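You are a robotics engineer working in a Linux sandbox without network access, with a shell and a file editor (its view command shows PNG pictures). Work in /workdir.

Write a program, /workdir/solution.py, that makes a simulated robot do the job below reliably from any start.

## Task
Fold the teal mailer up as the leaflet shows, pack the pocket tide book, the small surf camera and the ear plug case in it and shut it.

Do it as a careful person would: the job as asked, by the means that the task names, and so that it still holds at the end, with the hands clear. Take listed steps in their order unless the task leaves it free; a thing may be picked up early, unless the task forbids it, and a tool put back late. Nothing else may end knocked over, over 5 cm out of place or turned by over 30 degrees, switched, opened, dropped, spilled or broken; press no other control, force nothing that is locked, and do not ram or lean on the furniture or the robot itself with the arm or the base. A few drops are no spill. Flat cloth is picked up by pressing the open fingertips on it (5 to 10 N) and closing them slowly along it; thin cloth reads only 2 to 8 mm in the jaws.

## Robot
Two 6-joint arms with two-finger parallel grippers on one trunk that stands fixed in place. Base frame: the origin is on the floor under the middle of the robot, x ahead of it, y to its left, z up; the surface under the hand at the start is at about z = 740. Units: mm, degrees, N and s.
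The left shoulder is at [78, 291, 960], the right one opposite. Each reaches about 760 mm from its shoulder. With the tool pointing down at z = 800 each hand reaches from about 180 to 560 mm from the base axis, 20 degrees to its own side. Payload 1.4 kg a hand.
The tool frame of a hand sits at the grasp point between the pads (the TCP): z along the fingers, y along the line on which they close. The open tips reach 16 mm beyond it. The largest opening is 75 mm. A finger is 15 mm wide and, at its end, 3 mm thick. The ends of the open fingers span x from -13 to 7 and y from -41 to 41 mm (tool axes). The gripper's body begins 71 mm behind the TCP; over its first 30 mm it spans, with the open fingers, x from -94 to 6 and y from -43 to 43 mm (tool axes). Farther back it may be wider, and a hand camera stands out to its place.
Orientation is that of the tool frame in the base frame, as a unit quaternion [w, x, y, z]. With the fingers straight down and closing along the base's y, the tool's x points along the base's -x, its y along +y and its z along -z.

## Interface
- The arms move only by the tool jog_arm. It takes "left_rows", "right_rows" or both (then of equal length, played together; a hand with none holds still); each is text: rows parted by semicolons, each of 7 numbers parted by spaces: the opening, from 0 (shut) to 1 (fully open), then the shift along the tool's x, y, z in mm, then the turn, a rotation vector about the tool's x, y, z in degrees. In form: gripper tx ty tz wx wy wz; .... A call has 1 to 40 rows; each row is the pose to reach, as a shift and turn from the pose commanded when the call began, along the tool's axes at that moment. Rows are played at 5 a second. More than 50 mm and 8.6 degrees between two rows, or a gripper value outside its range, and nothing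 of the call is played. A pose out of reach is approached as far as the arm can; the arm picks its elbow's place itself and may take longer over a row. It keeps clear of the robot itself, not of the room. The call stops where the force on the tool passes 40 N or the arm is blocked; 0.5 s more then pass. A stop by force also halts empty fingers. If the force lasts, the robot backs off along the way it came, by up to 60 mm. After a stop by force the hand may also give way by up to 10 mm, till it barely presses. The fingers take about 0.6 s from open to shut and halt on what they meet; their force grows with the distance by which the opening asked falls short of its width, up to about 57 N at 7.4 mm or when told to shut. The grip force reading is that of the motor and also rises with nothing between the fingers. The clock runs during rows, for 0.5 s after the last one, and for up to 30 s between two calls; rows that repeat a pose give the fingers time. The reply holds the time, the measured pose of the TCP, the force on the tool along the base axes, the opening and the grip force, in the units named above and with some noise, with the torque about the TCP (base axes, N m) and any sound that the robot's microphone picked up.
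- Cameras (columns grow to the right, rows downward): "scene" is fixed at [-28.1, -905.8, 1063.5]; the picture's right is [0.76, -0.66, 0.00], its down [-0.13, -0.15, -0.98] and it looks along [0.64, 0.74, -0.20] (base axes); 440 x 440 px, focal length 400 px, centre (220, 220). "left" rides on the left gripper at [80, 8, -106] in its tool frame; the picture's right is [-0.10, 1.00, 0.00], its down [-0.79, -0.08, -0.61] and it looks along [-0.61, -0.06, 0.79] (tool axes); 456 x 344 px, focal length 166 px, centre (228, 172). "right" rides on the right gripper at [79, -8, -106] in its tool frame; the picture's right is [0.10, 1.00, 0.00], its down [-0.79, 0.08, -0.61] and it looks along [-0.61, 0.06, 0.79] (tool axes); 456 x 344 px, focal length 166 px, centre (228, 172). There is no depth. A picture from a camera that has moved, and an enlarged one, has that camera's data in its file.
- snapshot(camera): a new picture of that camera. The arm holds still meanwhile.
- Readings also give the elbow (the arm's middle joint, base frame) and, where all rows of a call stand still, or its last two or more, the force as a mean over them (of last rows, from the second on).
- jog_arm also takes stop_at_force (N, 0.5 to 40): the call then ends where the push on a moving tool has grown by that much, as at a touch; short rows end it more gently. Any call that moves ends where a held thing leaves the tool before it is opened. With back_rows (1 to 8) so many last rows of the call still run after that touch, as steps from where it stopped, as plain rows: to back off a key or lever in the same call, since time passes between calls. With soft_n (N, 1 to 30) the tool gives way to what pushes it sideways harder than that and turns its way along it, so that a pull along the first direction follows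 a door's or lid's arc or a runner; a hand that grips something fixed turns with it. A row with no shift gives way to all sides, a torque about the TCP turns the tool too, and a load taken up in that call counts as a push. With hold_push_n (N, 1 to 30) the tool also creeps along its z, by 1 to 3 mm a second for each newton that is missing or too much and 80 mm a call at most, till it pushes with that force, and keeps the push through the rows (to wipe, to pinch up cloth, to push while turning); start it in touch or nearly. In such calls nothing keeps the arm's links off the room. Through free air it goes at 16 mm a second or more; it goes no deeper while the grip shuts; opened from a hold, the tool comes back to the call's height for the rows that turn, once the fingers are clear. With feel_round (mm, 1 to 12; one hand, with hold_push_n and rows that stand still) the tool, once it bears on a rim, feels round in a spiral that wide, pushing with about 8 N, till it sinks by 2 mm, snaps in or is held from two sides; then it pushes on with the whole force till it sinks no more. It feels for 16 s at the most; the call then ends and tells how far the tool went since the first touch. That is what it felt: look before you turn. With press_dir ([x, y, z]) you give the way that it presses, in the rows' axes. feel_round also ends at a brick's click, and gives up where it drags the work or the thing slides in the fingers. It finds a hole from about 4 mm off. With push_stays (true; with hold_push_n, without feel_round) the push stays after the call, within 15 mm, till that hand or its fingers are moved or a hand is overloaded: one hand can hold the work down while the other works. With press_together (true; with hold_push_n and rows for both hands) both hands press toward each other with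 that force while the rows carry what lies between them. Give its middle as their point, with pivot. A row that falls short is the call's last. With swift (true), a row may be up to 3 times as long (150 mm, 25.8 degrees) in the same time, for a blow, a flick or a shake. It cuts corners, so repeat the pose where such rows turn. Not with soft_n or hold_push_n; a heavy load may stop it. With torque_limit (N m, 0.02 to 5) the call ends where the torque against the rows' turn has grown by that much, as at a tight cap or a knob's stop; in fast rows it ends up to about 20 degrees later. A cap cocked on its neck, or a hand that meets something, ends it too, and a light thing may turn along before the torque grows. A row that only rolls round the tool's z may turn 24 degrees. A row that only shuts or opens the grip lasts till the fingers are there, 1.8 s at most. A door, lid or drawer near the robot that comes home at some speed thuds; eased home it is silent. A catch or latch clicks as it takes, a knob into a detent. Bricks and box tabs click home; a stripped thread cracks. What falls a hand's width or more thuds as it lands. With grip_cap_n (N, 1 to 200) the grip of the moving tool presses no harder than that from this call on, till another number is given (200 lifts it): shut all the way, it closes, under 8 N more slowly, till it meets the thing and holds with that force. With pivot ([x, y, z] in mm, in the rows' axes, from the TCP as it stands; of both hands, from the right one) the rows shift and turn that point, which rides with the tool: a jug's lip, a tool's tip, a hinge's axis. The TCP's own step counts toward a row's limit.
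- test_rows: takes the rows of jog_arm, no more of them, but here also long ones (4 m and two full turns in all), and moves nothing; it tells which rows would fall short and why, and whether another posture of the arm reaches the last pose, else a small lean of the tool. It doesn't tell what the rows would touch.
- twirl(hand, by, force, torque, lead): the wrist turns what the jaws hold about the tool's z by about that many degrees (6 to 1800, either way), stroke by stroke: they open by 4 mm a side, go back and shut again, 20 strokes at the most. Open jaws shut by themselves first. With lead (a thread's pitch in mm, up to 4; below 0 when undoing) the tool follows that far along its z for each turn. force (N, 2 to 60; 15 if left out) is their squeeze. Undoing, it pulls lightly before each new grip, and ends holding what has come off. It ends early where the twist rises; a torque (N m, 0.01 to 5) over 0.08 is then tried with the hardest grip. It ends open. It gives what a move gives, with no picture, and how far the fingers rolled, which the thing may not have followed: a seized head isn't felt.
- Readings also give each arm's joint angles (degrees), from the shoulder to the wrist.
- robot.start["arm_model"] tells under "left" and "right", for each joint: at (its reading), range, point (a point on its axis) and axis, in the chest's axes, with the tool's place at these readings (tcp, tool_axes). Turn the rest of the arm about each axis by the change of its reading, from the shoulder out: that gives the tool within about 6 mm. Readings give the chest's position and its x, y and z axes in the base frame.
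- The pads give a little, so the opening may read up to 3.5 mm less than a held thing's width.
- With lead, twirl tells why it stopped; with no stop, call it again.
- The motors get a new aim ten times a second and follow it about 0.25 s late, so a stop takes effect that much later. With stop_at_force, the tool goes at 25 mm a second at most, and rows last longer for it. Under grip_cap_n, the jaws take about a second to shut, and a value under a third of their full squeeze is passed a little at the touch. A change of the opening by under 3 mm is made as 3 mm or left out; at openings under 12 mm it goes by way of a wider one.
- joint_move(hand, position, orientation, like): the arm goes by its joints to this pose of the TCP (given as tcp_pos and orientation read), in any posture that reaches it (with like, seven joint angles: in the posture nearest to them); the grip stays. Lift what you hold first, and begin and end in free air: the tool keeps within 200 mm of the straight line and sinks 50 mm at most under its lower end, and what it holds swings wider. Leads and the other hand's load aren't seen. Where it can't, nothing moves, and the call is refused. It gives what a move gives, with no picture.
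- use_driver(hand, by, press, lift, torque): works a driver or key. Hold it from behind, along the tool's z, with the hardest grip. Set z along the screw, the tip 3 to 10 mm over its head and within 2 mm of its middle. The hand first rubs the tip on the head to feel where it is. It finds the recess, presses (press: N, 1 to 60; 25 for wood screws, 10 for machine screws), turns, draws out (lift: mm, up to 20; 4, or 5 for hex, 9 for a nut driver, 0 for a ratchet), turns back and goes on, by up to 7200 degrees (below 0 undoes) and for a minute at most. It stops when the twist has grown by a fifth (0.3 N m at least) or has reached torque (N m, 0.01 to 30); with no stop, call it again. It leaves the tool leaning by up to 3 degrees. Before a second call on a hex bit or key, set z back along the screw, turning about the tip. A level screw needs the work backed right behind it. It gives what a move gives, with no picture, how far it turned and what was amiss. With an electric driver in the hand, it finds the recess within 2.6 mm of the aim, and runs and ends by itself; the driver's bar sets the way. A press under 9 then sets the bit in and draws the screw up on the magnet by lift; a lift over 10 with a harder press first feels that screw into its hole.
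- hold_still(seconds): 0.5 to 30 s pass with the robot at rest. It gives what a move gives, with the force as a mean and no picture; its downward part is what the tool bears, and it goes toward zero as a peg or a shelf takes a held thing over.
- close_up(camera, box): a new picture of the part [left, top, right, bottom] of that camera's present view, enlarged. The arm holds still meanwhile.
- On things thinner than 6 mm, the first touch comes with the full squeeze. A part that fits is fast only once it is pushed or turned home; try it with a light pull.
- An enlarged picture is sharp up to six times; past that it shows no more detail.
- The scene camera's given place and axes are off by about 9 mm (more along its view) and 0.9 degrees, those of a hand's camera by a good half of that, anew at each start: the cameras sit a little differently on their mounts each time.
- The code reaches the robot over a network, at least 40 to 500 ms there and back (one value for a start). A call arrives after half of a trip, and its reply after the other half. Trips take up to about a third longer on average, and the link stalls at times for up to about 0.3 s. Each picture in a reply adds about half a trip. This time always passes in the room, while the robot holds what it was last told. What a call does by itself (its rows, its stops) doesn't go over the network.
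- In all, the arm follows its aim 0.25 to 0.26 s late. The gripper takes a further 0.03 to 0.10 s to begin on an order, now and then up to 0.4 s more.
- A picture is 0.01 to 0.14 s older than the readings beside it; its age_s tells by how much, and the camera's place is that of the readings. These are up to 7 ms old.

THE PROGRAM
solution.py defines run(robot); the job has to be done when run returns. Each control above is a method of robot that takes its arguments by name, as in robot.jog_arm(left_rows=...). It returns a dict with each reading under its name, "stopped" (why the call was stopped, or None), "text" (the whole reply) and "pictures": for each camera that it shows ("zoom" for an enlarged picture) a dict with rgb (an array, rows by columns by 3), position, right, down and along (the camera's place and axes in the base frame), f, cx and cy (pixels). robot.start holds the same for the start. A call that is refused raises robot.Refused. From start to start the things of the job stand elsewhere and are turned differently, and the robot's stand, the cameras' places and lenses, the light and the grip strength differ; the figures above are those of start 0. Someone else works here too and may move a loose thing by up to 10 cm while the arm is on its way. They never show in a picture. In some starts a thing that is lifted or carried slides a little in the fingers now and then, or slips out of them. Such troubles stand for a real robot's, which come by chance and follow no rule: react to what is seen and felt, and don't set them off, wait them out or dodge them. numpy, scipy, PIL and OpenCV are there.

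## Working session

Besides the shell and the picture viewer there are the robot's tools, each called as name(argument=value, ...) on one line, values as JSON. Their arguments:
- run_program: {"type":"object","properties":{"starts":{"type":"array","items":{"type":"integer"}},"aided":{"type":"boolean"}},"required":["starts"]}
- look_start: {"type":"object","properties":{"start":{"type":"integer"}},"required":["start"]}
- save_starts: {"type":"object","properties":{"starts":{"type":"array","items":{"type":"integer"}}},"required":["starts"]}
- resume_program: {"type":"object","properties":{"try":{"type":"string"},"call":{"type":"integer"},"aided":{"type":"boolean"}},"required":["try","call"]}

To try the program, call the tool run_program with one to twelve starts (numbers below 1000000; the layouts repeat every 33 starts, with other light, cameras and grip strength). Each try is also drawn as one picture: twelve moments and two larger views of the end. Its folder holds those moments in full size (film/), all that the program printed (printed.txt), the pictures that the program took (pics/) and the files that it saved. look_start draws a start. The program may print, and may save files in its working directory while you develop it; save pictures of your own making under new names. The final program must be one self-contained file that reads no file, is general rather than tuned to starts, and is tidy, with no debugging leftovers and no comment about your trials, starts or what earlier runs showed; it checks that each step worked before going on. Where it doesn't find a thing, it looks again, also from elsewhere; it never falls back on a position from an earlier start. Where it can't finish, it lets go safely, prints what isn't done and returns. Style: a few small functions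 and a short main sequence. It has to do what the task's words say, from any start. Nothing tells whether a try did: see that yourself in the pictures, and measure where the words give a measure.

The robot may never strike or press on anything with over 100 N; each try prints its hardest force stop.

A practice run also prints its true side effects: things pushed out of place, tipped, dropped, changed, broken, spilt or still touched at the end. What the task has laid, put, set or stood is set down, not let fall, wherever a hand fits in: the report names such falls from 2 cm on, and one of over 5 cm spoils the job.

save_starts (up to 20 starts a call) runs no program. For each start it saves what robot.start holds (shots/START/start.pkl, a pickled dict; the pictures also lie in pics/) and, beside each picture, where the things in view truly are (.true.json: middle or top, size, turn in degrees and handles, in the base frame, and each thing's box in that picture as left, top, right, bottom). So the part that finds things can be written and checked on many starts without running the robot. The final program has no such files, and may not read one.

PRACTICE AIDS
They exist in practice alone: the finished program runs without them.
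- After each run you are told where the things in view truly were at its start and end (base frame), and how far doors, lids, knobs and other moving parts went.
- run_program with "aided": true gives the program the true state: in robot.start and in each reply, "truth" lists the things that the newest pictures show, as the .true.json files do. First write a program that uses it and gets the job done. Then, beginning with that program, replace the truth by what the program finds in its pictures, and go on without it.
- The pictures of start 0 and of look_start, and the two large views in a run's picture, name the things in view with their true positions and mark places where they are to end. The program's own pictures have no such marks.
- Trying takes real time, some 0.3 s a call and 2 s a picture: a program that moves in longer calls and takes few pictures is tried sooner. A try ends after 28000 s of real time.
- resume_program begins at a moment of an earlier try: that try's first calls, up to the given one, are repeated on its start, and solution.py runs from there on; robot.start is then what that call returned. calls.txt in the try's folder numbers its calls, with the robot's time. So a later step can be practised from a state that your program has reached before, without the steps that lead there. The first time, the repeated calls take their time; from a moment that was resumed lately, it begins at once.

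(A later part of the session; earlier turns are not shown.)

```bash
cd /workdir/dev; cat fold.py slide.py items.py
```

```text
# ---------------------------------------------------------------- folding

class Station:
    """A frame under the middle of the mailer's floor, with its axes about those of the robot."""

    def __init__(self, mailer):
        self.frame = mailer.frame @ pose(turn(-90 * round(mailer["yaw"] / 90) * Z))

    def hand(self, arm, at, lean=0, pitch=0, roll=0, yaw=0):
        return self.frame @ pose(turn(yaw * Z) @ slanted(arm.side, lean, pitch, roll), at)

    def way(self, direction):
        return self.frame[:3, :3] @ direction

    def shifted(self, by):
        other = copy.copy(self)
        other.frame = self.frame @ pose(p=by)
        return other


def raised(T, height):
    return pose(p=height * Z) @ T


def ray(side, angle):
    """The direction of a flap that lay out to this side and is folded up by the angle."""
    return vec(0, side * np.cos(np.radians(angle)), np.sin(np.radians(angle)))


def press(arm, T, force, opening=0):
    """Come down on the board or the table, gently, and push on it."""
    arm.move((raised(T, 10), opening), rest=0)
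    play({arm: arm.plan([(T, opening, -2 * Z)], 18) + arm.plan([(T, opening, force * Z), (T, opening, force)], 40)})
    note('  touch', arm.name, force[2], '%.1f' % (apply(arm.at, [(x, y * (opening / 2 + 2), 0) for x in (-5, 4.5) for y in (1, -1)])[:, 2].min() - TABLE))


def touch(arm, T, force, opening=0, above=60):
    arm.jump(raised(T, above))
    press(arm, T, force, opening)


def lift(arm, height=70):
    arm.move(raised(arm.aim, 10), raised(arm.aim, height), speed=100, rest=0)


def get_under(arm, station, x, edge, opening=30):
    """Push the outer finger against a flat flap's edge, and twist its corner in under it."""
    arm.bearing, push = vec(0, arm.side * opening / 2, 0), station.way(-7.5 * arm.side * Y)

    def pad(y, z, lean=12, pitch=-4, yaw=-6):
        return station.hand(arm, (x, arm.side * y, z), lean, pitch, 0, arm.side * yaw) @ pose(p=-arm.bearing)

    touch(arm, pad(edge + 9, 1), -5 * Z, opening, 40)
    felt = apply(arm.at, arm.bearing)[2] - TABLE
    arm.move((pad(edge, felt - 4), opening, push - 3 * Z), speed=30)
    arm.move(*[(pad(edge, felt - 2, *slant), opening, push + 2 * Z) for slant in ((), (22, 27, 0), (45, 28, 15))], speed=55)
    arm.move((pad(edge - 15, felt + 6, 48, 10, 5), opening, Z), speed=60)


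def sweep(arm, station, x, crease, path, opening=0, lean=50, speed=80):
    """Take the outer finger's end along (angle, radius, force) about a crease."""
    arm.bearing = vec(0, arm.side * opening / 2, 0)
    arm.move(*[(station.hand(arm, (x, arm.side * crease, BOARD / 2) + radius * ray(arm.side, angle), lean) @ pose(p=-arm.bearing),
                opening, station.way(force * ray(arm.side, angle + 90))) for angle, radius, force in path], speed=speed)


def backed(T, distance):
    return T @ pose(p=-distance * Z)


def hold_floor(arm, station, force=14):
    """Press on the floor between the standing walls."""
    T = station.hand(arm, (-10, arm.side * 12, 4), 16, 25)
    arm.jump(station.hand(arm, (-70, arm.side * 190, 150), 22, 25))
    arm.move((raised(T, 100), 0), (raised(T, 40), 0), speed=160, rest=0)
    press(arm, T, -force * Z)


def break_front(arm, holder, station):
    """Hold the front wall down and lift the rest of the blank, so that the wall then stands off the table."""
    touch(holder, station.hand(holder, (0, -72, 4), 58), vec(0, 1, -15))
    get_under(arm, station, 0, 279)
    sweep(arm, station, 0, -54, [(a, 313, 1) for a in range(8, 57, 4)], 30, speed=100)
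    arm.wait(2)
    sweep(arm, station, 0, -54, [(a, 313, 0) for a in (48, 40, 32, 24)], 30, speed=100)
    lift(holder)
    sweep(arm, station, 0, -54, [(16, 313, 0), (8, 315, 0), (4, 322, 0), (4, 360, 0)], 30)
    lift(arm)
    park(holder)


def fold_back(arm, holder, station, angle):
    """Raise the lid and with it the back wall, and bend that far enough past square that it stays up."""
    touch(holder, station.hand(holder, (0, -25, 4), 58), vec(0, 1, -15))
    if angle < 12:
        get_under(arm, station, 0, 279)
        sweep(arm, station, 0, 54, [(a, 205, 1.5) for a in range(10, 51, 5)], 30)
        sweep(arm, station, 0, 54, [(35, 207, 0), (20, 210, 0), (12, 250, 0)], 30)
    else:
        arm.jump(station.hand(arm, (0, 310, 90), 50))
    sweep(arm, station, 0, 54, [(12, 250, 0), (12, 250, 0), (10, 200, 0)])
    sweep(arm, station, 0, 54, [(a, 200, 1.5) for a in range(20, 81, 10)] + [(80, 150, 2), (80, 100, 3), (85, 55, 4)]
          + [(a, 52, 5) for a in range(95, 166, 10)])
    arm.wait(10)
    sweep(arm, station, 0, 54, [(a, 52, 0) for a in (150, 120, 90, 60)] + [(45, 150, 0)])
    lift(holder)
    park(arm)


def fold_front(arm, holder, station, depth):
    """Raise the front wall in the same way, while the other hand reaches over the lid to hold the floor."""
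    over = [station.hand(holder, (-110, 170, 255), 0, 25), station.hand(holder, (-110, -10, 255), 0, 25),
            station.hand(holder, (-90, -10, 120), 0, 22), station.hand(holder, (-45, 9, 64), 0, 22)]
    holder.jump(over[0])
    holder.move((over[1], 0), *over[2:], speed=160)
    press(holder, station.hand(holder, (-45, 15, 4), 3, 22), vec(0, -2.5, -13))
    arm.jump(station.hand(arm, (30, -170, 70), 50))
    sweep(arm, station, 30, 54, [(6, 100, 0), (5, 80, 0)])
    sweep(arm, station, 30, 54, [(7, 60, 0), (12, 52, 1)], speed=30)
    sweep(arm, station, 30, 54, [(a, 50, 4) for a in range(20, 101, 10)])
    sweep(arm, station, 30, 54, [(a, a / 5 + 30, 5) for a in (110, 120, 130, 140)], 0, 60, 35)
    down = station.way(vec(0, 2, -6))
    arm.move((arm.aim, 0, down))        # from here on the push itself holds the mailer down
    holder.move(raised(holder.aim, 10), *over[:1:-1], speed=80)
    arm.move((pose(p=station.way(vec(0, 7, -depth))) @ arm.aim, 0, down), speed=20)
    arm.wait(10)
    sweep(arm, station, 30, 54, [(a, 56, 0) for a in (140, 120, 90, 60)] + [(45, 120, 0)], 0, 60)
    park(arm)
    holder.move(*over[1::-1], speed=160)


def set_mailer(arm, mailer, goal):
    """Take the front wall between the jaws, set it upright and bring the mailer to the goal."""
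    held = pose(turn((90 - 90 * arm.side) * Z) @ slanted(arm.side, 0, 10), (-25 * arm.side, -55, 38))
    grip = mailer.frame @ held
    arm.jump(raised(grip, 215) @ pose(turn(-12 * Y)))
    arm.move((raised(grip, 60), 50), speed=160, rest=0)
    arm.move((grip, 50), speed=80)
    arm.move((grip, 0), rest=3)
    arm.move(*[between(mailer.frame, goal, share) @ held for share in np.linspace(0, 1, 10)], rest=3)
    arm.move((arm.at, 30), rest=2)
    arm.move(raised(arm.aim, 70), pose(slanted(arm.side, 20, 20), apply(goal, (-150 * arm.side, -90, 170))), rest=0)


def fold_ear(arm, station, end, peak):
    """Push an ear of the front (end -1) or back (end 1) wall in, far enough past square that it stays."""
    def at(angle, force):
        c, s = np.cos(np.radians(angle)), np.sin(np.radians(angle))
        along, push = vec(-end * s, arm.side * c, 0), vec(-end * c, -arm.side * s, 0)
        late = np.clip((angle - 95) / 60, 0, 1)
        slant = (60 - 10 * late, 10, 0, 45 * late * arm.side) if end > 0 else (60, np.clip(angle / 6, 0, 14))
        return station.hand(arm, vec(end * 54, arm.side * 87.4, np.interp(angle, (0, 90, 150), (21, 30, 24))) + min(29 + angle / 15, 35) * along - 5 * push, *slant), 0, station.way(force * push)

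    arm.bearing = np.zeros(3)
    start = station.hand(arm, (end * 54 + (42 if end > 0 else -32), arm.side * 118, 24), 60)
    arm.jump(raised(backed(start, 70), 30))
    arm.move((backed(start, 50), 0), start, rest=0)
    arm.move(*[at(angle, 1.5) for angle in range(-10, 91, 20)], speed=80)
    if np.linalg.norm((arm.at - arm.aim)[:3, 3]) < 11:      # else the finger is caught, and would overturn the wall
        arm.move(*[at(angle, 2) for angle in np.linspace(100, peak, 6)], speed=80)
        arm.wait(8)
        arm.move(at(140, 0), at(115, 0), speed=110, rest=0)
    arm.move(at(90, 0), at(65, 0), backed(at(65, 0)[0], 60), speed=110, rest=0)


def release_floor(arm, station):
    lift(arm, 100)
    arm.move(station.hand(arm, (-70, arm.side * 190, 150), 22, 25), speed=200, rest=0)


def erect(arm, station, end):
    """Push the front (end -1) or back (end 1) wall upright from outside."""
    def at(x):
        return station.hand(arm, (end * x, arm.side * 76, 45), 63, -6 if end > 0 else 18)

    start = at(115 if end > 0 else 88)
    arm.jump(raised(backed(start, 90), 20))
    arm.move((backed(start, 70), 0), start, rest=0)
    arm.move((at(56), 0, station.way(-1.5 * end * X)), speed=50, rest=15)
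    arm.move(start, backed(start, 90), rest=0)


def raise_side(arm, station):
    """Fold an outer side wall up against the ears."""
    get_under(arm, station, 0, 222.5)
    sweep(arm, station, 0, 90.7, [(a, 118, 1.5) for a in range(15, 91, 5)], 30, 54)
    sweep(arm, station, 0, 90.7, [(a, 120, 0) for a in (70, 50, 35)] + [(25, 130, 0), (20, 175, 0)], 30, 54, 120)


def roll_wall(arm, station):
    """Push a raised side wall upright and fold its inner half over till it points into the box."""
    side = arm.side

    def pushing(centre, radius, angle, force, lean, pitch=25, opening=0, x=-8):
        at = vec(x, side * centre[0], centre[1]) + radius * ray(side, angle)
        T = station.hand(arm, at, lean, pitch) @ pose(p=side * opening / 2 * Y)
        return T, opening, station.way(force * ray(side, angle + 90))

    arm.bearing = np.zeros(3)
    arm.jump(pushing((90.7, 1.4), 190, 25, 0, 50, 10)[0])
    arm.move(pushing((90.7, 1.4), 170, 18, 0, 50, 8), pushing((90.7, 1.4), 110, 20, 0, 50, 8), rest=0)
    arm.move(*[pushing((90.7, 1.4), 110, a, 1.5, 50, min(a / 2.5, 25)) for a in range(30, 91, 10)], speed=80)
    arm.bearing = vec(0, side * 15, 0)
    arm.move(*[pushing((90.7, 64.5), 46, a, 2.5, 50 - (a - 90) / 3, 25 + (a - 90) / 3, min(a - 80, 66), -8 + 0.6 * (a - 90))
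               for a in range(100, 151, 10)], speed=60)
    arm.move(*[pushing((88, 66), 44, a, 3, 22, 45, 66, 28) for a in range(160, 181, 10)], speed=60)


def lock_wall(arm, station):
    """Close the jaws round a side wall, and press on its top with the palm till the tabs click into the floor."""
    def jaws(inner, opening, z, force, lean=0):
        T = station.hand(arm, (30, arm.side * inner, z), lean, 45) @ pose(p=arm.side * opening / 2 * Y)
        return T, opening, -force * Z

    arm.move(jaws(44, 62, 60, 3, 10), jaws(45, 54, 52, 3), speed=40)
    arm.move(jaws(47, 50, 40, 3), jaws(54, 42, 32, 3), speed=30)
    arm.move(jaws(63, 32, 28, 2), jaws(72, 21, 26, 1), speed=20)
    arm.bearing, clicks = vec(4, 0, -80), arm.clicks
    arm.move(jaws(87.4, 0, 23, 0), speed=20, rest=5, grip_cap_n=200)
    station = station.shifted(0.7 * station.way(Y) @ (arm.at - arm.aim)[:3, 3] * Y)
    for tries in range(5):
        arm.move(jaws(75, 18, 24, 1), speed=20, rest=3, grip_cap_n=200)
        for end in ((-1, 1), (1, -1))[tries % 2] if tries > 1 else ():      # an ear is in the way where its wall leans out
            erect(arm.other, station.shifted(8 * X), end)
        arm.move(jaws(87.4, 0, 22, 0), speed=20, rest=5, grip_cap_n=200)
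        if not 5 < arm.width < 15:
            raise Trouble("the wall is not between the jaws")
        arm.move(jaws(87.4, 0, 22, 0), rest=2, grip_cap_n=7)
        arm.move(jaws(87.4, 0, 15, 8), jaws(87.4, 0, 14, 23), speed=18, rest=4, may_stop=True)
        arm.move(jaws(87.4, 0, 16, 2), speed=40)
        if arm.clicks >= clicks + (2 if tries < 2 else 1):
            arm.move((arm.at, 30), rest=3, grip_cap_n=200)
            arm.bearing = np.zeros(3)
            lift(arm, 80)
            return True
# ---------------------------------------------------------------- sliding the flat blank

# pairs of opposite inner corners, each with its way out, and the sense of turning that the pair drives best
NOTCHES = [((136, -56), (1, -1), (-136, 56), (-1, 1), 1), ((136, 56), (1, 1), (-136, -56), (-1, -1), -1),
           ((78, 218), (1, 0.4), (-136, -56), (-1, -1), -1), ((-78, 218), (-1, 0.4), (136, -56), (1, -1), 1)]


def upright(arm, point):
    """The most upright pose in which the fingers' ends reach a point, if possible with a well bent elbow, or None."""
    away = np.degrees(np.arctan2(point[1] - 300 * arm.side, point[0] - 60))
    for elbow, pitch in [(55, pitch) for pitch in sorted(range(-20, 31, 2), key=abs)] + [(45, 32), (45, 36), (36, 40)]:
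        T = pose(turn(0.7 * away * Z) @ slanted(arm.side, 0, pitch), point)
        if arm.reaches(T, elbow) and arm.reaches(raised(T, 45)):
            return T


def squeezing(arms, place, corners, edge, gap=5):
    """Both hands' poses in two opposite corners of the blank, if they can be there."""
    poses = [upright(arm, apply(on_table(*place), (*(corner + gap * vec(*out)), 1.5))) for arm, (corner, out) in zip(arms, corners)]
    if poses[0] is None or poses[1] is None or min(T[0, 3] for T in poses) < edge + 15:
        return None
    apart = poses[0][:3, 3] - poses[1][:3, 3]
    return poses if apart[1] > 0.3 * abs(apart[0]) else None


def room(place):
    """How far the flat blank stays from the robot's axis."""
    return np.linalg.norm(apply(on_table(*place), RIM)[:, :2], axis=1).min()


def stroke(arms, start, goal, edge):
    """The pair of corners and the blank's places with which it gets nearest to the goal in one go."""
    best = (0, None, None)
    change = vec(goal[0] - start[0], goal[1] - start[1], wrap(goal[2] - start[2]))
    for a, a_out, b, b_out, sense in NOTCHES:
        most = 180 if sense * change[2] > 0 else 50
        for corners in (((a, a_out), (b, b_out)), ((b, b_out), (a, a_out))):
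            if squeezing(arms, start, corners, edge, 13) is None:
                continue
            places = [start]
            for part in (change * (1, 1, 0), np.clip(change[2], -most, most) * Z):
                count = int(np.linalg.norm(part * (1, 1, 2.5)) / 12) + 1
                for _ in range(count):
                    place = places[-1] + part / count
                    if squeezing(arms, place, corners, edge) is None or room(place) < min(room(start), 112):
                        break
                    places.append(place)
            gain = np.linalg.norm((places[-1] - start) * (1, 1, 2.5))
            if gain > best[0] + 10:
                best = (gain, corners, places)
    return best[1:]


def slide(arms, corners, places, edge):
    """Cage the blank between two fingertips in its corners and take it along."""
    for arm, T in zip(arms, squeezing(arms, places[0], corners, edge, 13)):
        touch(arm, T, -3 * Z, above=45)
    rows = {arm: [] for arm in arms}
    for index, place in enumerate(places[:1] + places[1:]):
        poses = squeezing(arms, place, corners, edge)
        for arm, T, other in zip(arms, poses, poses[::-1]):
            drag = 2 * unit(T[:3, 3] - arm.aim[:3, 3] + 1e-3 * X) * (1, 1, 0)
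            rows[arm] += arm.plan([(T, 0, drag + unit(other[:3, 3] - T[:3, 3]) - 3 * Z)], 55 if index else 30)
        count = max(len(part) for part in rows.values())
        rows = {arm: part + part[-1:] * (count - len(part)) for arm, part in rows.items()}
    play(rows, rest=2)
    away = squeezing(arms, places[-1], corners, edge - 20, 13) or poses
    play({arm: arm.plan([raised(T, 3)], 40) + arm.plan([raised(T, 45)], 100) for arm, T in zip(arms, away)})


# ---------------------------------------------------------------- the things to pack

SIZES = {"book": (80, 52, 16), "case": (46, 46, 18), "camera": (58, 40, 24)}
# width in the jaws, the hand's pitch and lean, and where it goes down in the mailer and is slid to
PACKING = {"book": (52, 32, 10, (2, -34), (5, -40)),
           "case": (46, 42, 0, (16, 30), (30, 30)),
           "camera": (58, 19, -5, (-23, 28), (-17, 28))}


def has_colour(name, rgb, wood):
    """Which pixels have a thing's colour, judged beside that of the table."""
    red, green, blue = np.moveaxis(np.nan_to_num(rgb / wood, nan=1), -1, 0)
    if name == "book":
        return (green < 0.62 * red) & (red > 0.25)
    if name == "case":
        return (blue < 0.55 * green) & (green > 0.7 * red) & (red > 0.3)
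    return (red < 0.33) & (green < 0.42) & (green < 1.7 * red + 0.02)


def spot(name, views, edge, wood, empty=()):
    """Roughly where a thing lies, away from the places found empty, or None."""
    step = 3
    colour = table_map(views, lambda rgb: has_colour(name, rgb, wood) * 1.0, TABLE + 12, step)
    bare = table_map(views, lambda rgb: (is_wood(rgb, wood) | (tealness(rgb) > 0.1)) * 1.0, TABLE, step)
    radius = np.hypot(*np.mgrid[-24:25, -24:25]) * step
    disc, ring = [cv2.filter2D(layer, -1, (mask / mask.sum()).astype(np.float32))
                  for layer, mask in ((colour, radius < 22), (bare, (radius > 52) & (radius < 70)))]
    x, y = np.meshgrid(100 + step * np.arange(len(disc)), step * np.arange(disc.shape[1]) - 700, indexing="ij")
    score = disc * np.clip((ring - 0.45) / 0.2, 0, 1) * (x > edge) * (y > -620) * np.interp(np.hypot(x - 60, np.abs(y) - 300), (600, 720, 721), (1, 0.2, 0))
    for place in empty:
        score *= np.hypot(x - place[0], y - place[1]) > 40
    note('  spot', name, '%.2f' % score.max())
    return vec(x.flat[score.argmax()], y.flat[score.argmax()]) if score.max() > 0.1 else None


def locate(name, view, near, wood, floor=TABLE):
    """A thing's place (x, y, yaw) by the outline of its colour near a point, or None."""
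    length, width, height = SIZES[name]
    mask = cv2.morphologyEx(has_colour(name, view.rgb, wood).astype(np.uint8), cv2.MORPH_OPEN, np.ones((2, 2)))
    count, labels, stats, middles = cv2.connectedComponentsWithStats(cv2.morphologyEx(mask, cv2.MORPH_CLOSE, np.ones((9, 9))))
    fits = []
    for index in np.argsort(-stats[1:, 4])[:4] + 1:
        middle = view.on_plane(middles[index], floor + height)
        if np.linalg.norm(middle[:2] - near[:2]) > 130:
            continue
        around = np.radians(np.arange(0, 360, 12))
        ways = np.c_[np.cos(around), np.sin(around)]
        shape = ways * 23 if name == "case" else vec(*box(-length / 2, length / 2, -width / 2, width / 2))
        corners = [(*corner, z) for corner in shape for z in (floor - TABLE, floor - TABLE + height)]
        found = (np.argwhere(labels == index)[:, ::-1] @ ways.T).max(0) + 0.5
        scale = np.linalg.norm(view.at[:3, 3] - middle) / view.f
        for yaw in (0, 45, 90, 135):
            fit = least_squares(lambda place: ((view.pixels(apply(on_table(*place), corners)) @ ways.T).max(0) - found) * scale,
                                (*middle[:2], yaw), loss="soft_l1", max_nfev=25)
            fits.append((np.abs(fit.fun).mean(), *fit.x))
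    note("  located", name, vec(*min(fits)) if fits else None)
    return vec(*min(fits)[1:]) if fits and min(fits)[0] < 4 else None


def gripping(arm, point, yaw, pitch, lean=0):
    """The pose with the pads' middle a little above a point."""
    return pose(turn(yaw * Z) @ slanted(arm.side, lean, pitch), point + 9 * Z) @ pose(p=(1, 0, 5))


def grasp(arm, name, place, packing=False):
    """A pose from which the jaws close on a thing, and the thing's width in them; for packing, as it must be held then."""
    x, y, yaw = place
    away = np.degrees(np.arctan2(y - 300 * arm.side, x - 60))
    holds = {"book": [(yaw + by, 52) for by in (0, 180)], "case": [(away + by, 46) for by in (0, 45, -45, 90, -90)],
             "camera": [(yaw + by, 58 if by % 180 else 40) for by in ((90, 270) if packing else (0, 90, 180, 270))]}[name]
    holds.sort(key=lambda hold: abs(wrap(hold[0] - away)))
    for skew, lean in [(0, 0)] + ([] if packing else [(skew, lean) for skew in (0, 12, -12, 24, -24) for lean in (0, 8, -8)]):
        for pitch in [PACKING[name][1]] if packing else (0, 10, -10, 20, -20, 30, 38, 45):
            for yaw, width in holds:
                T = gripping(arm, vec(x, y, TABLE + abs(lean) / 3), yaw + skew, pitch, lean)
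                if arm.reaches(T) and arm.reaches(raised(T, 35)):
                    return T, width
    return None, 0


def hover(arm, place):
    """Look down on a place from nearby."""
    away = np.degrees(np.arctan2(place[1] - 300 * arm.side, place[0] - 60))
    arm.jump(backed(arm.within(gripping(arm, vec(*place[:2], TABLE + 30), away, 0)), 60))
    return look(arm, (114, 20, 342, 192))


def take(arm, name, T, width):
    arm.jump(raised(backed(T, 40), 30), 0.5)
    arm.move((raised(backed(T, 10), 14), 75), speed=80, rest=0)
    arm.move(T, speed=18, rest=2)
    clear = raised(T, max(arm.at[2, 3] - T[2, 3], 0) + 2)      # of the table, should the fingers have met it
    arm.move(clear, speed=18)
    arm.move(*[(clear, opening) for opening in np.arange(67, width - 12, -8)], (clear, 0), rest=3)
    if abs(arm.width - width) > 7:
        raise Trouble(f"the {name} was not between the jaws")
    arm.taken_at = T
    arm.move(raised(T, 16), speed=40, rest=0)


def set_down(arm, T):
    arm.move(raised(T, 5), speed=60, rest=0)
    arm.move(T, speed=18)
    arm.taken_at = None
    arm.move((T, 75), rest=3)
    lift(arm)


def put_back(arm):
    arm.move(raised(arm.at, TABLE + 100 - arm.at[2, 3]), raised(arm.taken_at, 80), speed=80)
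    set_down(arm, arm.taken_at)


def lies_in(name, arm, station, wood):
    """Look down into the mailer; tell whether a thing's colour shows there."""
    length, width, height = SIZES[name]
    arm.jump(station.hand(arm, (-60, arm.side * 20, 215), 0, 10, 60), 0.5)
    arm.move((station.hand(arm, (-10, -arm.side * 22, 150), 0, 8, 90), 0), rest=5)
    view = look(arm, UPPER)
    arm.move(station.hand(arm, (-70, arm.side * 20, 215), 0, 10, 60), rest=0)
    park(arm)
    inside = np.stack(np.meshgrid(range(-44, 47, 2), range(-76, 77, 2), [BOARD + height]), -1)[:, :, 0]
    rgb = view.colours(view.pixels(apply(station.frame, inside)))
    mask = has_colour(name, rgb, wood) & (rgb[..., 1] < 1.2 * rgb[..., 0]) & (rgb[..., 0] > 8)
    share = 4 * cv2.morphologyEx(mask.astype(np.uint8), cv2.MORPH_OPEN, np.ones((3, 3))).sum() / (length * width)
    note('  share', name, '%.2f' % share, 'v%d' % view.n)
    return share > 0.25


def stow(arm, station, name):
    """Carry the held thing into the mailer and set it down at its place."""
    width, pitch, lean, first, last = PACKING[name]

    def at(place, z):
        return station.frame @ gripping(arm, vec(*place, BOARD + z + width / 2 * np.sin(np.radians(abs(lean)))), 0, pitch, arm.side * lean)

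    arm.move(raised(arm.aim, 22), speed=60, rest=0)
    arm.move(at((-40, arm.side * 190), 30), at((-30, arm.side * 170), 80), at(first, 80), speed=150)
    arm.move(at(first, 8), speed=60, rest=0)
    arm.move(at(last, 6), at(last, 0), speed=18)
    arm.taken_at = None
    arm.move((at(last, 0), width + 8), rest=3)
    arm.move(at(last, 30), speed=50, rest=0)
    arm.move(at(first, 85), at((-50, arm.side * 170), 110), speed=150, rest=0)
```

```bash
cd /workdir/dev; cat lid.py main.py
```

```text
# ---------------------------------------------------------------- the lid

HINGE = vec(54.8, 0, 64.4)      # of the lid, in a station's frame


def forward_by(angle):
    """The direction of a flap that stood upright and is folded toward the front by the angle."""
    return turn(-angle * Y) @ Z


def hold_wall(arm, station, force=12):
    """Grip the side wall near its front end and press the mailer down by it."""
    T = station.hand(arm, (-28, arm.side * 87.4, 39), 0, 53)
    arm.jump(raised(T, 70))
    arm.move((raised(T, 45), 34), rest=0)
    arm.move((T, 34), (T, 0), speed=60, rest=3)
    arm.move((T, 0, -force * Z), speed=30)


def release_wall(arm):
    arm.move(raised(arm.aim, 0), speed=40, rest=0)
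    arm.move((arm.aim, 34), rest=2)
    lift(arm)


def fold_tuck(arm, station, peak):
    """Take the tuck flap from the side and turn it as far as the wrist rolls; the outer finger then bends it on."""
    def at(angle, opening=0, gap=0, force=0 * Z, out=0):
        crease = station.frame @ pose(turn(-angle * Y), HINGE + 104.7 * Z)
        behind = turn(max(angle - 106, 0) * Y)
        place = vec(0, arm.side * (52 + out), 42 + max(angle - 106, 0) / 8) - gap / 2 * behind @ X
        return crease @ pose(behind @ slanted(arm.side, 91, 0, 90), place), opening + gap, station.way(force)

    arm.jump(at(0, out=130)[0])
    arm.move(at(0, 40, out=110), at(0, 40), rest=0)
    arm.move(at(0), rest=3)
    arm.move(*[at(angle, force=1.5 * X) for angle in np.linspace(10, 106, 9)], speed=100)
    arm.follow(*[at(angle, 0, 22, 3 * forward_by(205)) for angle in np.linspace(110, peak, 4)], limit=2)
    arm.wait(8)
    arm.move(at(125, 0, 22), at(106, 0, 22), at(90, 30), at(78, 36), at(78, 36, out=110), speed=100, rest=0)


def fold_wing(arm, station, peak):
    def at(angle, force):
        c, s = np.cos(np.radians(angle)), np.sin(np.radians(angle))
        along, push = vec(-s, arm.side * c, 0), vec(-c, -arm.side * s, 0)
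        late = np.clip((angle - 85) / 60, 0, 1)
        slant = (62 - 4 * late, 4 + 6 * late, 0, 45 * late * arm.side)
        root = vec(HINGE[0] - 1.5 * force * c, arm.side * 79.6, 106)
        return station.hand(arm, root + 40 * along - 5 * push, *slant), 0, station.way(force * push)

    start = station.hand(arm, (HINGE[0] + 30, arm.side * 120, 106), 62, 4)
    arm.jump(raised(backed(start, 70), 10))
    arm.move((backed(start, 50), 0), start, at(-5, 0), rest=0)
    arm.follow(*[at(angle, 2.5) for angle in np.linspace(10, peak, 8)], speed=80)
    arm.wait(8)
    arm.move(*[at(angle, 0) for angle in (140, 115, 90, 65)], backed(at(65, 0)[0], 60), speed=110, rest=0)


def press_lid(arm, station, *way):
    """Take the fingers' ends along (angle of the lid, push) on the lid's outer face."""
    arm.move(*[(station.hand(arm, HINGE + 78 * forward_by(lid) + 2 * forward_by(lid - 90) + 45 * arm.side * Y, 50), 0,
                station.way(push * forward_by(lid + 90))) for lid, push in way], speed=45)


def lead_tuck(arm, station, lid, tuck):
    """Pinch lid and tuck flap together and lead the flap in behind the front wall, while the other hand steadies the mailer."""
    def pinching(lid, tuck, pitch, clear, force):
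        front = HINGE + 104.7 * forward_by(lid) + 43 * forward_by(lid + tuck) + 2 * forward_by(lid + tuck - 90) + 15 * arm.side * Y
        out, across = forward_by(lid - 90), forward_by(pitch - 90)
        opening = min((clear + 1.5 - (front - HINGE) @ out) / (across @ out), 72)
        return station.frame @ pose(turn(-pitch * Y) @ slanted(arm.side, 20, 0, 90), front + opening / 2 * across), opening, station.way(force)

    def carry(*angles):
        for angle in angles:
            arm.move(pinching(angle, 116, angle - 15, 0, 2.9 * forward_by(angle + 90) - (2 - angle / 50) * forward_by(angle)), speed=50)

    other, upright = arm.other, lid < 25
    on_wall = station.hand(other, (-25, other.side * 80, 71), 68)
    if upright:
        touch(other, on_wall, -8 * Z, above=40)
    first, opening, _ = pinching(lid, min(tuck, 88) - 15, max(lid - 35, 8), 20, 0 * Z)
    arm.jump(raised(first, 30))
    arm.move((raised(first, 25), opening), first, rest=0)
    lid = min(lid, 40)
    arm.move(*[pinching(lid, angle, max(lid - behind, pitch), clear, force * forward_by(192)) for angle, behind, pitch, clear, force in (
        (85, 35, 4, 10, 0.5), (98, 28, 0, 4, 1.5), (110, 22, -4, 1, 2), (116, 17, -8, 0, 2))], speed=50)
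    if upright:
        carry(*np.linspace(lid + 10, 37, 3))
        other.move(raised(on_wall, 10), backed(raised(on_wall, 25), 60), speed=80, rest=0)
    carry(49, 61)
    other.jump(station.hand(other, (20, 150 * other.side, 175), 50), 0.5)
    press_lid(other, station, (40, 0), (50, 0), (60, 3), (67, 3.5))
    arm.move((backed(arm.at, 6), arm.opening + 8), speed=40, rest=2)
    arm.move(raised(backed(arm.aim, 15), 5), raised(backed(arm.aim, 70), 20), speed=60)


def shut_lid(arm, station, lid, tuck):
    """Press the lid home, once its flap is in; tell whether it went all the way down."""
    if lid < 60:
        lead_tuck(arm.other, station, lid, tuck)
    else:
        arm.jump(station.hand(arm, (20, 150 * arm.side, 175), 50), 0.5)
        press_lid(arm, station, (40, 0), (50, 0), (62, 1))
    press_lid(arm, station, (78, 4), (91, 5), (91, 9))
    arm.wait(4)
    home = arm.at[2, 3] < TABLE + 74
    lift(arm)
    return home
# ---------------------------------------------------------------- the job

class Job:
    """The arms and what is known of the things on the table."""

    def __init__(self, robot):
        self.robot, self.arms = robot, both_arms(robot)
        self.mailer, self.edge, self.wood, self.places = None, None, None, {}
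        self.coming, self.height, self.from_side, self.tries = {}, 0, False, 0

    def expect(self, angles, height=0, from_side=False):
        """Note which creases the step at hand changes, to what, and how to look at them; give the frame to work in."""
        self.coming, self.height, self.from_side = angles, height, from_side
        return Station(self.mailer)

    def enough(self, angle):
        """The angle that a fold must have; a little less will do after two tries."""
        return angle - 5 * (self.tries > 1)

    def see(self):
        """Look at the mailer with both hands' cameras, and measure its place and the creases at hand."""
        views = []
        for arm in self.arms:
            park(arm.other)
            arm.jump(viewpoint(arm, self.mailer, self.height))
            views.append(look(arm, UPPER if self.coming or self.mailer["back"] > 45 else WHOLE))
            if self.from_side:
                arm.jump(raised(side_point(arm, self.mailer), 80), 0.5)
                arm.move(side_point(arm, self.mailer), rest=5)
                views.append(look(arm, UPPER))
                arm.move(raised(arm.aim, 80), rest=0)
        park(self.arms[1])
        self.mailer = compare(self, views, fit_mailer(views, self.mailer, self.coming))
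        return self.mailer

    def withdraw(self):
        """Set down what is carried, let go and bring both hands clear, whatever stops a single move."""
        for arm in 2 * sorted(self.arms, key=lambda arm: (arm.taken_at is not None, -arm.at[2, 2])):
            self.attempt(arm.relax)
            for _ in range(4):
                if arm.taken_at is not None and arm.width > 30:
                    self.attempt(put_back, arm)
            arm.taken_at = None
            if arm.at[2, 3] < TABLE + 225:
                opening = min(arm.width + 14, 75) if arm.width > 1.5 else 0
                self.attempt(arm.move, (arm.at, opening), rest=3, grip_cap_n=200)
                for back, up in ((12, 0), (28, 40), (20, 60)):
                    self.attempt(arm.move, (raised(backed(arm.at, back), up), opening), speed=60, rest=0)
            self.attempt(park, arm)

    def attempt(self, action, *details, **options):
        """What an action gives, or None where it ran into trouble."""
        try:
            return action(*details, **options)
        except Exception as trouble:
            note("TROUBLE", getattr(action, "__name__", ""), trouble if isinstance(trouble, (Trouble, self.robot.Refused)) else __import__("traceback").format_exc()[-600:])

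    def achieve(self, what, step, *details):
        """Repeat a step, from a safe state, till it tells that it worked."""
        self.coming, self.height, self.from_side = {}, 0, False
        for self.tries in range(5):
            worked = self.attempt(step, self, *details)
            if worked:
                return note("OK", what, "t%.0f" % _LAST["t"])
            note("AGAIN", what)
            if worked is None:
                self.withdraw()
                if self.mailer:
                    self.attempt(self.see)
        raise Trouble(what)


def look_round(job):
    job.mailer, views = survey(job.arms)
    job.wood = wood_colour(views)
    job.edge = table_edge(views, job.wood)
    job.places = {name: spot(name, views, job.edge, job.wood) for name in SIZES}
    surveyed(job)
    return True


def find(job, name, packing=False):
    """The arm for a thing, and its grasp as seen from just above it (None where it cannot be had so)."""
    place, job.places[name], empty = job.places[name], None, []
    for _ in range(8):
        if place is None:
            place = spot(name, [view for arm in job.arms for view in overview(arm)], job.edge, job.wood, empty)
            if place is None:
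                empty = []
                continue
        arm = job.arms[0 if place[1] > 40 else 1]
        park(arm.other)
        if arm.width < 70:
            arm.move((arm.aim, 75), rest=3)
        view = job.attempt(hover, arm, place)
        before, place = place, view and locate(name, view, place, job.wood)
        if place is None:
            empty.append(before)
        elif np.linalg.norm(place[:2] - before[:2]) < 25:
            item_truth(job, name, place)
            job.places[name] = place
            return arm, *grasp(arm, name, place, packing)
    raise Trouble(f"the {name} was not found")


def waiting_place(job, arm, name):
    """A free place at the side, from which the thing can be packed later."""
    others = [place[:2] for other, place in job.places.items() if other != name and place is not None]
    x = max(job.edge + 90, 345)
    for place in [(x + ahead, aside) for aside in ((560, 650) if arm.side > 0 else (-340, -420)) for ahead in (0, 100)]:
        if all(np.linalg.norm(vec(*place) - other) > 92 for other in others):
            return vec(*place, 90 if name == "camera" else 0)
    raise Trouble(f"there is no room for the {name}")


def set_aside(job, name, anyway=False):
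    """Take a thing out of the space that folding needs."""
    if not anyway and job.places[name] is not None and not -315 < job.places[name][1] < 535:
        return True
    arm, T, width = find(job, name)
    if T is None:
        raise Trouble(f"the {name} is out of reach")
    goal, place = waiting_place(job, arm, name), job.places[name]
    hand = np.degrees(np.arctan2(T[1, 1], T[0, 1])) - 90
    job.places[name] = None
    take(arm, name, T, width)
    down = on_table(*goal[:2], (90 if width == 40 else 0) - hand) @ inv(on_table(*place[:2], 0)) @ T
    arm.move(raised(T, 30), raised(down, 30), speed=150)
    set_down(arm, down)
    job.places[name] = goal
    park(arm)
    return True


def bring_blank(job):
    """Slide the flat blank, stroke by stroke, to where it is folded, lid to the left."""
    ahead = max(job.edge - 248, 0)
    goal, turning = vec(400 + ahead, 80 - 0.6 * ahead, 0), vec(405 + ahead, 135 - ahead, 0)
    for _ in range(6):
        mailer = job.see()
        place = vec(mailer["x"], mailer["y"], wrap(mailer["yaw"]))
        if np.all(np.abs(place - goal) < (18, 25, 8)):
            return True
        corners, places = stroke(job.arms, place, goal if abs(place[2]) < 30 else turning, job.edge)
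        if corners is None:
            return np.all(np.abs(place - goal) < (40, 70, 20))
        note("stroke", place, places[-1])
        slide(job.arms, corners, places, job.edge)
        job.mailer = Mailer(*places[-1])
    return False


def loosen_front(job):
    if job.mailer["front"] < 11:
        break_front(*job.arms, job.expect({"front": 18}))
    return job.see()["front"] >= 11


def raise_back(job):
    if job.mailer["back"] < 78:
        fold_back(*job.arms, job.expect({"back": 86}), job.mailer["back"])
        job.mailer = job.mailer.but({("back ear", 1): -15, ("back ear", -1): -15})
    return job.see()["back"] >= 78


def raise_front(job):
    if job.mailer["front"] < job.enough(80):
        fold_front(*job.arms[::-1], job.expect({"front": 86, "back": 84}), 13 + 3 * job.tries)
    return job.see()["front"] >= job.enough(80)


def face_front(job):
    """See to it that the mailer stands in its working place, with its front wall toward the robot."""
    goal = Mailer(max(job.edge + 112, 432), 95, -90)

    def in_place():
        ahead, aside = (job.mailer.frame - goal.frame)[:2, 3]
        return -20 < ahead < 45 and abs(aside) < 30 and abs(wrap(job.mailer["yaw"] + 90)) < 7

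    if not in_place():
        job.expect({})
        set_mailer(job.arms[0], job.mailer, goal.frame)
        job.mailer = job.mailer.but({name: goal[name] for name in ("x", "y", "yaw")})
        job.see()
    return in_place()


def facing(job, step, *details):
    return face_front(job) and step(job, *details)


def fold_ears(job, arm):
    """Fold the two ears on the arm's side in, and set the walls upright again."""
    ears = [("front ear", -arm.side), ("back ear", -arm.side)]
    station = job.expect({**dict.fromkeys(ears, 90), "front": 84, "back": 88}, from_side=True)
    hold_floor(arm.other, station)
    for end, ear in zip((-1, 1), ears):
        if job.mailer[ear] < job.enough(87):
            fold_ear(arm, station, end, 155 + 4 * end + 3 * job.tries)
    erect(arm, station, 1)
    erect(arm, station, -1)
    park(arm)
    release_floor(arm.other, station)
    mailer = job.see()
    return min(mailer[ear] for ear in ears) >= job.enough(87) and min(mailer["front"], mailer["back"]) >= job.enough(80)


def raise_outer(job, arm):
    outer = ("outer", -arm.side)
    station = job.expect({outer: 33, "back": job.mailer["back"]})
    if job.mailer[outer] < 20:
        hold_floor(arm.other, station)
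        raise_side(arm, station)
        park(arm)
        release_floor(arm.other, station)
    return job.see()[outer] >= 20


def roll_inner(job, arm):
    """Fold a side wall's inner half down over the ears, till its tabs hold it."""
    wall = [(part, -arm.side) for part in ("outer", "top", "inner")]
    station = job.expect({**dict.fromkeys(wall, 90), "back": 89})
    if job.mailer[wall[0]] < 84:
        hold_floor(arm.other, station)
        roll_wall(arm, station)
        release_floor(arm.other, station)
        if not job.attempt(lock_wall, arm, station):
            hold_floor(arm.other, station)      # a loose wall clings to the jaws
            arm.move((arm.at, 75), rest=3, grip_cap_n=200)
            raise Trouble("the tabs did not click")
        job.mailer = job.mailer.but({"front": 89})
        if job.see()[wall[0]] < 84:
            return False
    job.mailer = job.mailer.but(dict.fromkeys(wall + [(ear, -arm.side) for ear in ("front ear", "back ear")], 90))
    return True


def pack(job, name):
    if not (job.tries and lies_in(name, job.arms[0], Station(job.mailer), job.wood)):
        arm, T, width = find(job, name, packing=True)
        if T is None:
            set_aside(job, name, anyway=True)
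            return False
        job.places[name] = None
        take(arm, name, T, width)
        stow(arm, Station(job.mailer), name)
    found = lies_in(name, job.arms[0], Station(job.see()), job.wood)
    for each in SIZES if name == "camera" else (): item_truth(job, each, None)
    return found


def bend_tuck(job):
    station = job.expect({"lid": 0, "tuck": 78}, 130)
    if job.mailer["tuck"] < job.enough(68):
        hold_wall(job.arms[0], station)
        fold_tuck(job.arms[1], station, 138 + 4 * job.tries)
        park(job.arms[1])
        release_wall(job.arms[0])
    return job.see()["tuck"] >= job.enough(68)


def bend_wing(job, arm):
    wing = ("wing", -arm.side)
    station = job.expect({"lid": 0, "tuck": job.mailer["tuck"], wing: 95}, 130)
    if job.mailer[wing] < job.enough(86):
        hold_wall(arm.other, station)
        fold_wing(arm, station, 156 + 5 * job.tries)
        park(arm)
        release_wall(arm.other)
    return job.see()[wing] >= job.enough(86)


def shut(job):
    home = shut_lid(job.arms[1], job.expect({"lid": 90, "tuck": 90}, from_side=True), job.mailer["lid"], job.mailer["tuck"])
    return job.see()["lid"] > 86 and home


def steps(job):
    left, right = job.arms
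    yield "finding the mailer", look_round
    for name in sorted(SIZES, key=lambda name: 0 if job.places[name] is None else -abs(job.places[name][1])):
        yield f"setting the {name} aside", set_aside, name
    yield "placing the blank", bring_blank
    yield "loosening the front wall", loosen_front
    yield "raising the back wall", raise_back
    yield "raising the front wall", raise_front
    yield "turning the mailer", face_front
    for what, step, arms in (("ears", fold_ears, (left, right)), ("outer wall", raise_outer, (right, left)), ("inner wall", roll_inner, (left, right))):
        for arm in arms:
            yield f"folding the {arm.name} {what}", facing, step, arm
    for name in SIZES:
        yield f"packing the {name}", facing, pack, name
    yield "folding the tuck flap", facing, bend_tuck
    for arm in (right, left):
        yield f"folding the lid's {arm.name} wing", facing, bend_wing, arm
    yield "shutting the lid", shut


def run(robot):
    job = Job(robot)
    try:
        for step in staged(job, steps(job)):
            job.achieve(*step)
    except Trouble as trouble:
        job.withdraw()
        print(f"Not done: {trouble}, and the steps after it.")
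```

```bash
cd /workdir/dev; cat sm.py; python3 sm.py 109; ls ../runs | tail -10
```

```text
"""sm.py first [last]: what went wrong in these runs"""
import sys,re,glob
a=int(sys.argv[1]); b=int(sys.argv[2]) if len(sys.argv)>2 else 999
for d in sorted(glob.glob('/workdir/runs/*')):
    n=int(d.split('/')[-1][:3])
    if not a<=n<=b: continue
    try: L=[l.rstrip() for l in open(d+'/log.txt') if not l.startswith('.')]
    except OSError: continue
    out=[];touch=[];last='';box=[];see='';ok='';prev=''
    for l in L:
        l=re.sub(r'\s+',' ',re.sub(r'\.\d*(?=[\] ]|$)','',l) if not l.startswith('  touch') else l).replace('[ ','[').replace(' ]',']').strip()
        if l.startswith('touch'):
            if l.split()[2] in ('-3.0','-5.0'): touch.append((l.split()[1][0],float(l.split()[3])))
        elif l.startswith('see'):
            see=l; m=re.search(r'err\((\S+) (\S+) (\S+)\)',l)
            bad=[p for p in re.findall(r'([A-Za-z]+)(-?\d+)/(-?\d+)',l) if abs(int(p[1])-int(p[2]))>7 and p[0][1:] not in ('t','i') and not (p[0]=='li' and int(p[1])>88) and not (p[0][1:]=='o' and int(p[1])==0)]
            if m and (max(abs(int(m[1])),abs(int(m[2])))>5 or bad): out.append('  ?'+l+' after '+ok[:25])
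        elif l.startswith('err'):
            v=list(map(int,re.findall(r'-?\d+',l)))
            if max(map(abs,v[:2]))>9: out.append('  ?item '+l+' after '+ok[:25])
        elif l.startswith('in box'): box.append(l[7:])
        elif l.startswith('OK'): ok=l[3:]
        elif l.startswith('AGAIN'): (out.append('  '+l+' | '+see) if not prev.startswith('TROUBLE') else 0)
        elif l.startswith(('TROUBLE','NOTE')): out.append('  '+l.replace(', approached as far as the arm can','').replace('the force on the tool passed its limit at','')[:135])
        elif l.startswith('edge'): last=l
        elif 'Error' in l: out.append('  '+l[:150])
        prev=l
    tz=' '.join('%s%.0f..%.0f'%(s,min(v),max(v)) for s in 'lr' for v in [[z for a_,z in touch if a_==s]] if v)
    print(d.split('/')[-1],'->',ok,'|',tz,'|',' ; '.join(box)); print(*out,sep='\n') if out else None
109_start13 -> shutting the lid t1504 | l1..3 r4..5 | [11 -39 11] 177 0 ; [23 26 12] 46 0 ; [-20 25 15] 87 0
109_start23 -> shutting the lid t1322 | l6..10 r5..6 | [0 -39 11] -178 0 ; [28 39 12] -118 0 ; [-19 27 15] 92 0
109_start24 -> shutting the lid t1470 | l1..4 r4..5 | [8 -39 11] 179 0 ; [20 29 12] 72 0 ; [-22 25 15] -94 0
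  ?see (397 112 7) err(-2 7 -0) fr84/81 ba80/82 after raising the back wall t37
  ?see (430 92 -90) err(6 1 -0) after raising the front wall t4
  TROUBLE facing the case was not between the jaws
  AGAIN packing the camera | see (448 93 -93) err(-1 0 -1)
109_start25 -> shutting the lid t1784 | l5..6 r2..5 | [4 -42 11] -179 0 ; [22 25 12] -115 0 ; [-23 24 15] 91 0
  TROUBLE bring_blank stopped (right hand):  40 N (the readings are from after the stop); the commanded pose is now the measured one
  TROUBLE bring_blank stopped (right hand):  40 N (the readings are from after the stop); the commanded pose is now the measured one
  TROUBLE bring_blank stopped (right hand):  40 N (the readings are from after the stop); the commanded pose is now the measured one
  AGAIN folding the left ears | see (433 93 -90) err(1 1 0) Lfe91/90 Lbe40/41 fr84/82 ba90/90
  ?see (437 92 -91) err(1 -0 1) Rfe92/109 Rbe93/93 fr84/83 ba91/91 after folding the left ears t95
109_start26 -> shutting the lid t1385 | l5..5 r1..2 | [6 -40 11] -178 0 ; [28 29 12] 111 0 ; [-20 25 15] -91 0
  AGAIN folding the lid's right wing | see (449 100 -91) err(0 -1 -0) li0/4 tu77/73 Rw37/36
  AGAIN shutting the lid | see (445 104 -90) err(-0 -1 -0) li74/75 tu101/97
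109_start27 -> shutting the lid t1571 | l5..6 r1..3 | [6 -40 11] -179 0 ; [27 28 12] 85 0 ; [-16 26 15] -93 0
  TROUBLE set_aside stopped in row 6 (left hand): the held thing left the tool; the commanded pose is now the measured one
  TROUBLE set_aside the case was not between the jaws
  ?see (427 94 -89) err(7 -4 -1) after raising the front wall t6
109_start28 -> shutting the lid t1618 | l5..9 r6..7 | [1 -41 11] 3 0 ; [21 27 12] -58 0 ; [-21 24 15] 91 0
  TROUBLE facing the book was not between the jaws
  AGAIN folding the lid's right wing | see (446 88 -87) err(1 -1 -0) li-1/1 tu72/69 Rw2/3
  AGAIN folding the lid's right wing | see (450 92 -83) err(0 -2 -0) li-4/-2 tu72/68 Rw42/39
  ?see (427 99 -87) err(3 -1 0) li77/78 tu100/89 after folding the lid's left wi
  AGAIN shutting the lid | see (427 99 -87) err(3 -1 0) li77/78 tu100/89
  ?see (427 99 -87) err(2 -1 -0) li90/107 tu90/79 after folding the lid's left wi
109_start8 -> shutting the lid t1796 | l4..5 r3..7 | [1 -41 11] 1 0 ; [24 28 12] -57 0 ; [-21 23 15] 87 0
  TROUBLE bring_blank stopped in row 40 (right hand):  40 N (the readings are from after the stop); the commanded pose is now the measure
  TROUBLE facing the book was not between the jaws
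  TROUBLE facing it found no way there; nothing moved
107_start9
108_start9
109_start13
109_start23
109_start24
109_start25
109_start26
109_start27
109_start28
109_start8
```

```bash
cd /workdir/runs/109_start25; grep -n -B6 TROUBLE log.txt | cut -c1-330 | head -60
```

```text
68-stroke [484.4  92.5 100.3] [405.  135.    4.8]
69-.t218 l[387.5 226.4 788.8] e[-2.4 -0.4  2.3] F[-2.  0.  0.] w75
70-.t219 l[388.4 225.5 752.7] e[-1.5 -1.3  1.2] F[-2.  1.  2.] w0
71-.t221 l[388.5 225.9 744.9] e[-1.4 -0.9  3.4] F[-0.  0.  9.] w0
72-  touch left -3.0 4.9
73-.t225 r[ 522.2 -245.6  891.9] e[ -56.6 -203.8  105.4] F[ 2.  0. -0.] w75
74:TROUBLE bring_blank stopped (right hand): the force on the tool passed its limit at 40 N (the readings are from after the stop); the commanded pose is now the measured one
--
102-stroke [484.6  92.4 100.3] [405.  135.    4.8]
103-.t286 l[387.1 226.3 788.1] e[-3.1 -0.5  1.6] F[-2.  1. -0.] w0
104-.t288 l[387.  226.2 750. ] e[-3.2 -0.6 -1.5] F[-1. -0.  2.] w0
105-.t290 l[388.  226.8 744.6] e[-2.3 -0.   3.1] F[-1.  0.  8.] w0
106-  touch left -3.0 4.6
107-.t293 r[ 552.1 -201.3  871. ] e[ -27.  -159.4   84.5] F[4. 1. 0.] w75
108:TROUBLE bring_blank stopped (right hand): the force on the tool passed its limit at 40 N (the readings are from after the stop); the commanded pose is now the measured one
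--
136-stroke [484.5  92.8 100.3] [405.  135.    4.8]
137-.t356 l[386.6 226.6 788.4] e[-3.4 -0.6  1.9] F[-2.  1. -0.] w0
138-.t357 l[389.6 226.9 751.8] e[-0.4 -0.2  0.3] F[1. 1. 2.] w0
139-.t359 l[388.8 226.6 745. ] e[-1.3 -0.5  3.5] F[ 3. -1.  8.] w0
140-  touch left -3.0 4.9
141-.t362 r[ 563.5 -177.6  857. ] e[ -15.5 -136.1   70.5] F[4. 1. 0.] w75
142:TROUBLE bring_blank stopped (right hand): the force on the tool passed its limit at 40 N (the readings are from after the stop); the commanded pose is now the measured one
```

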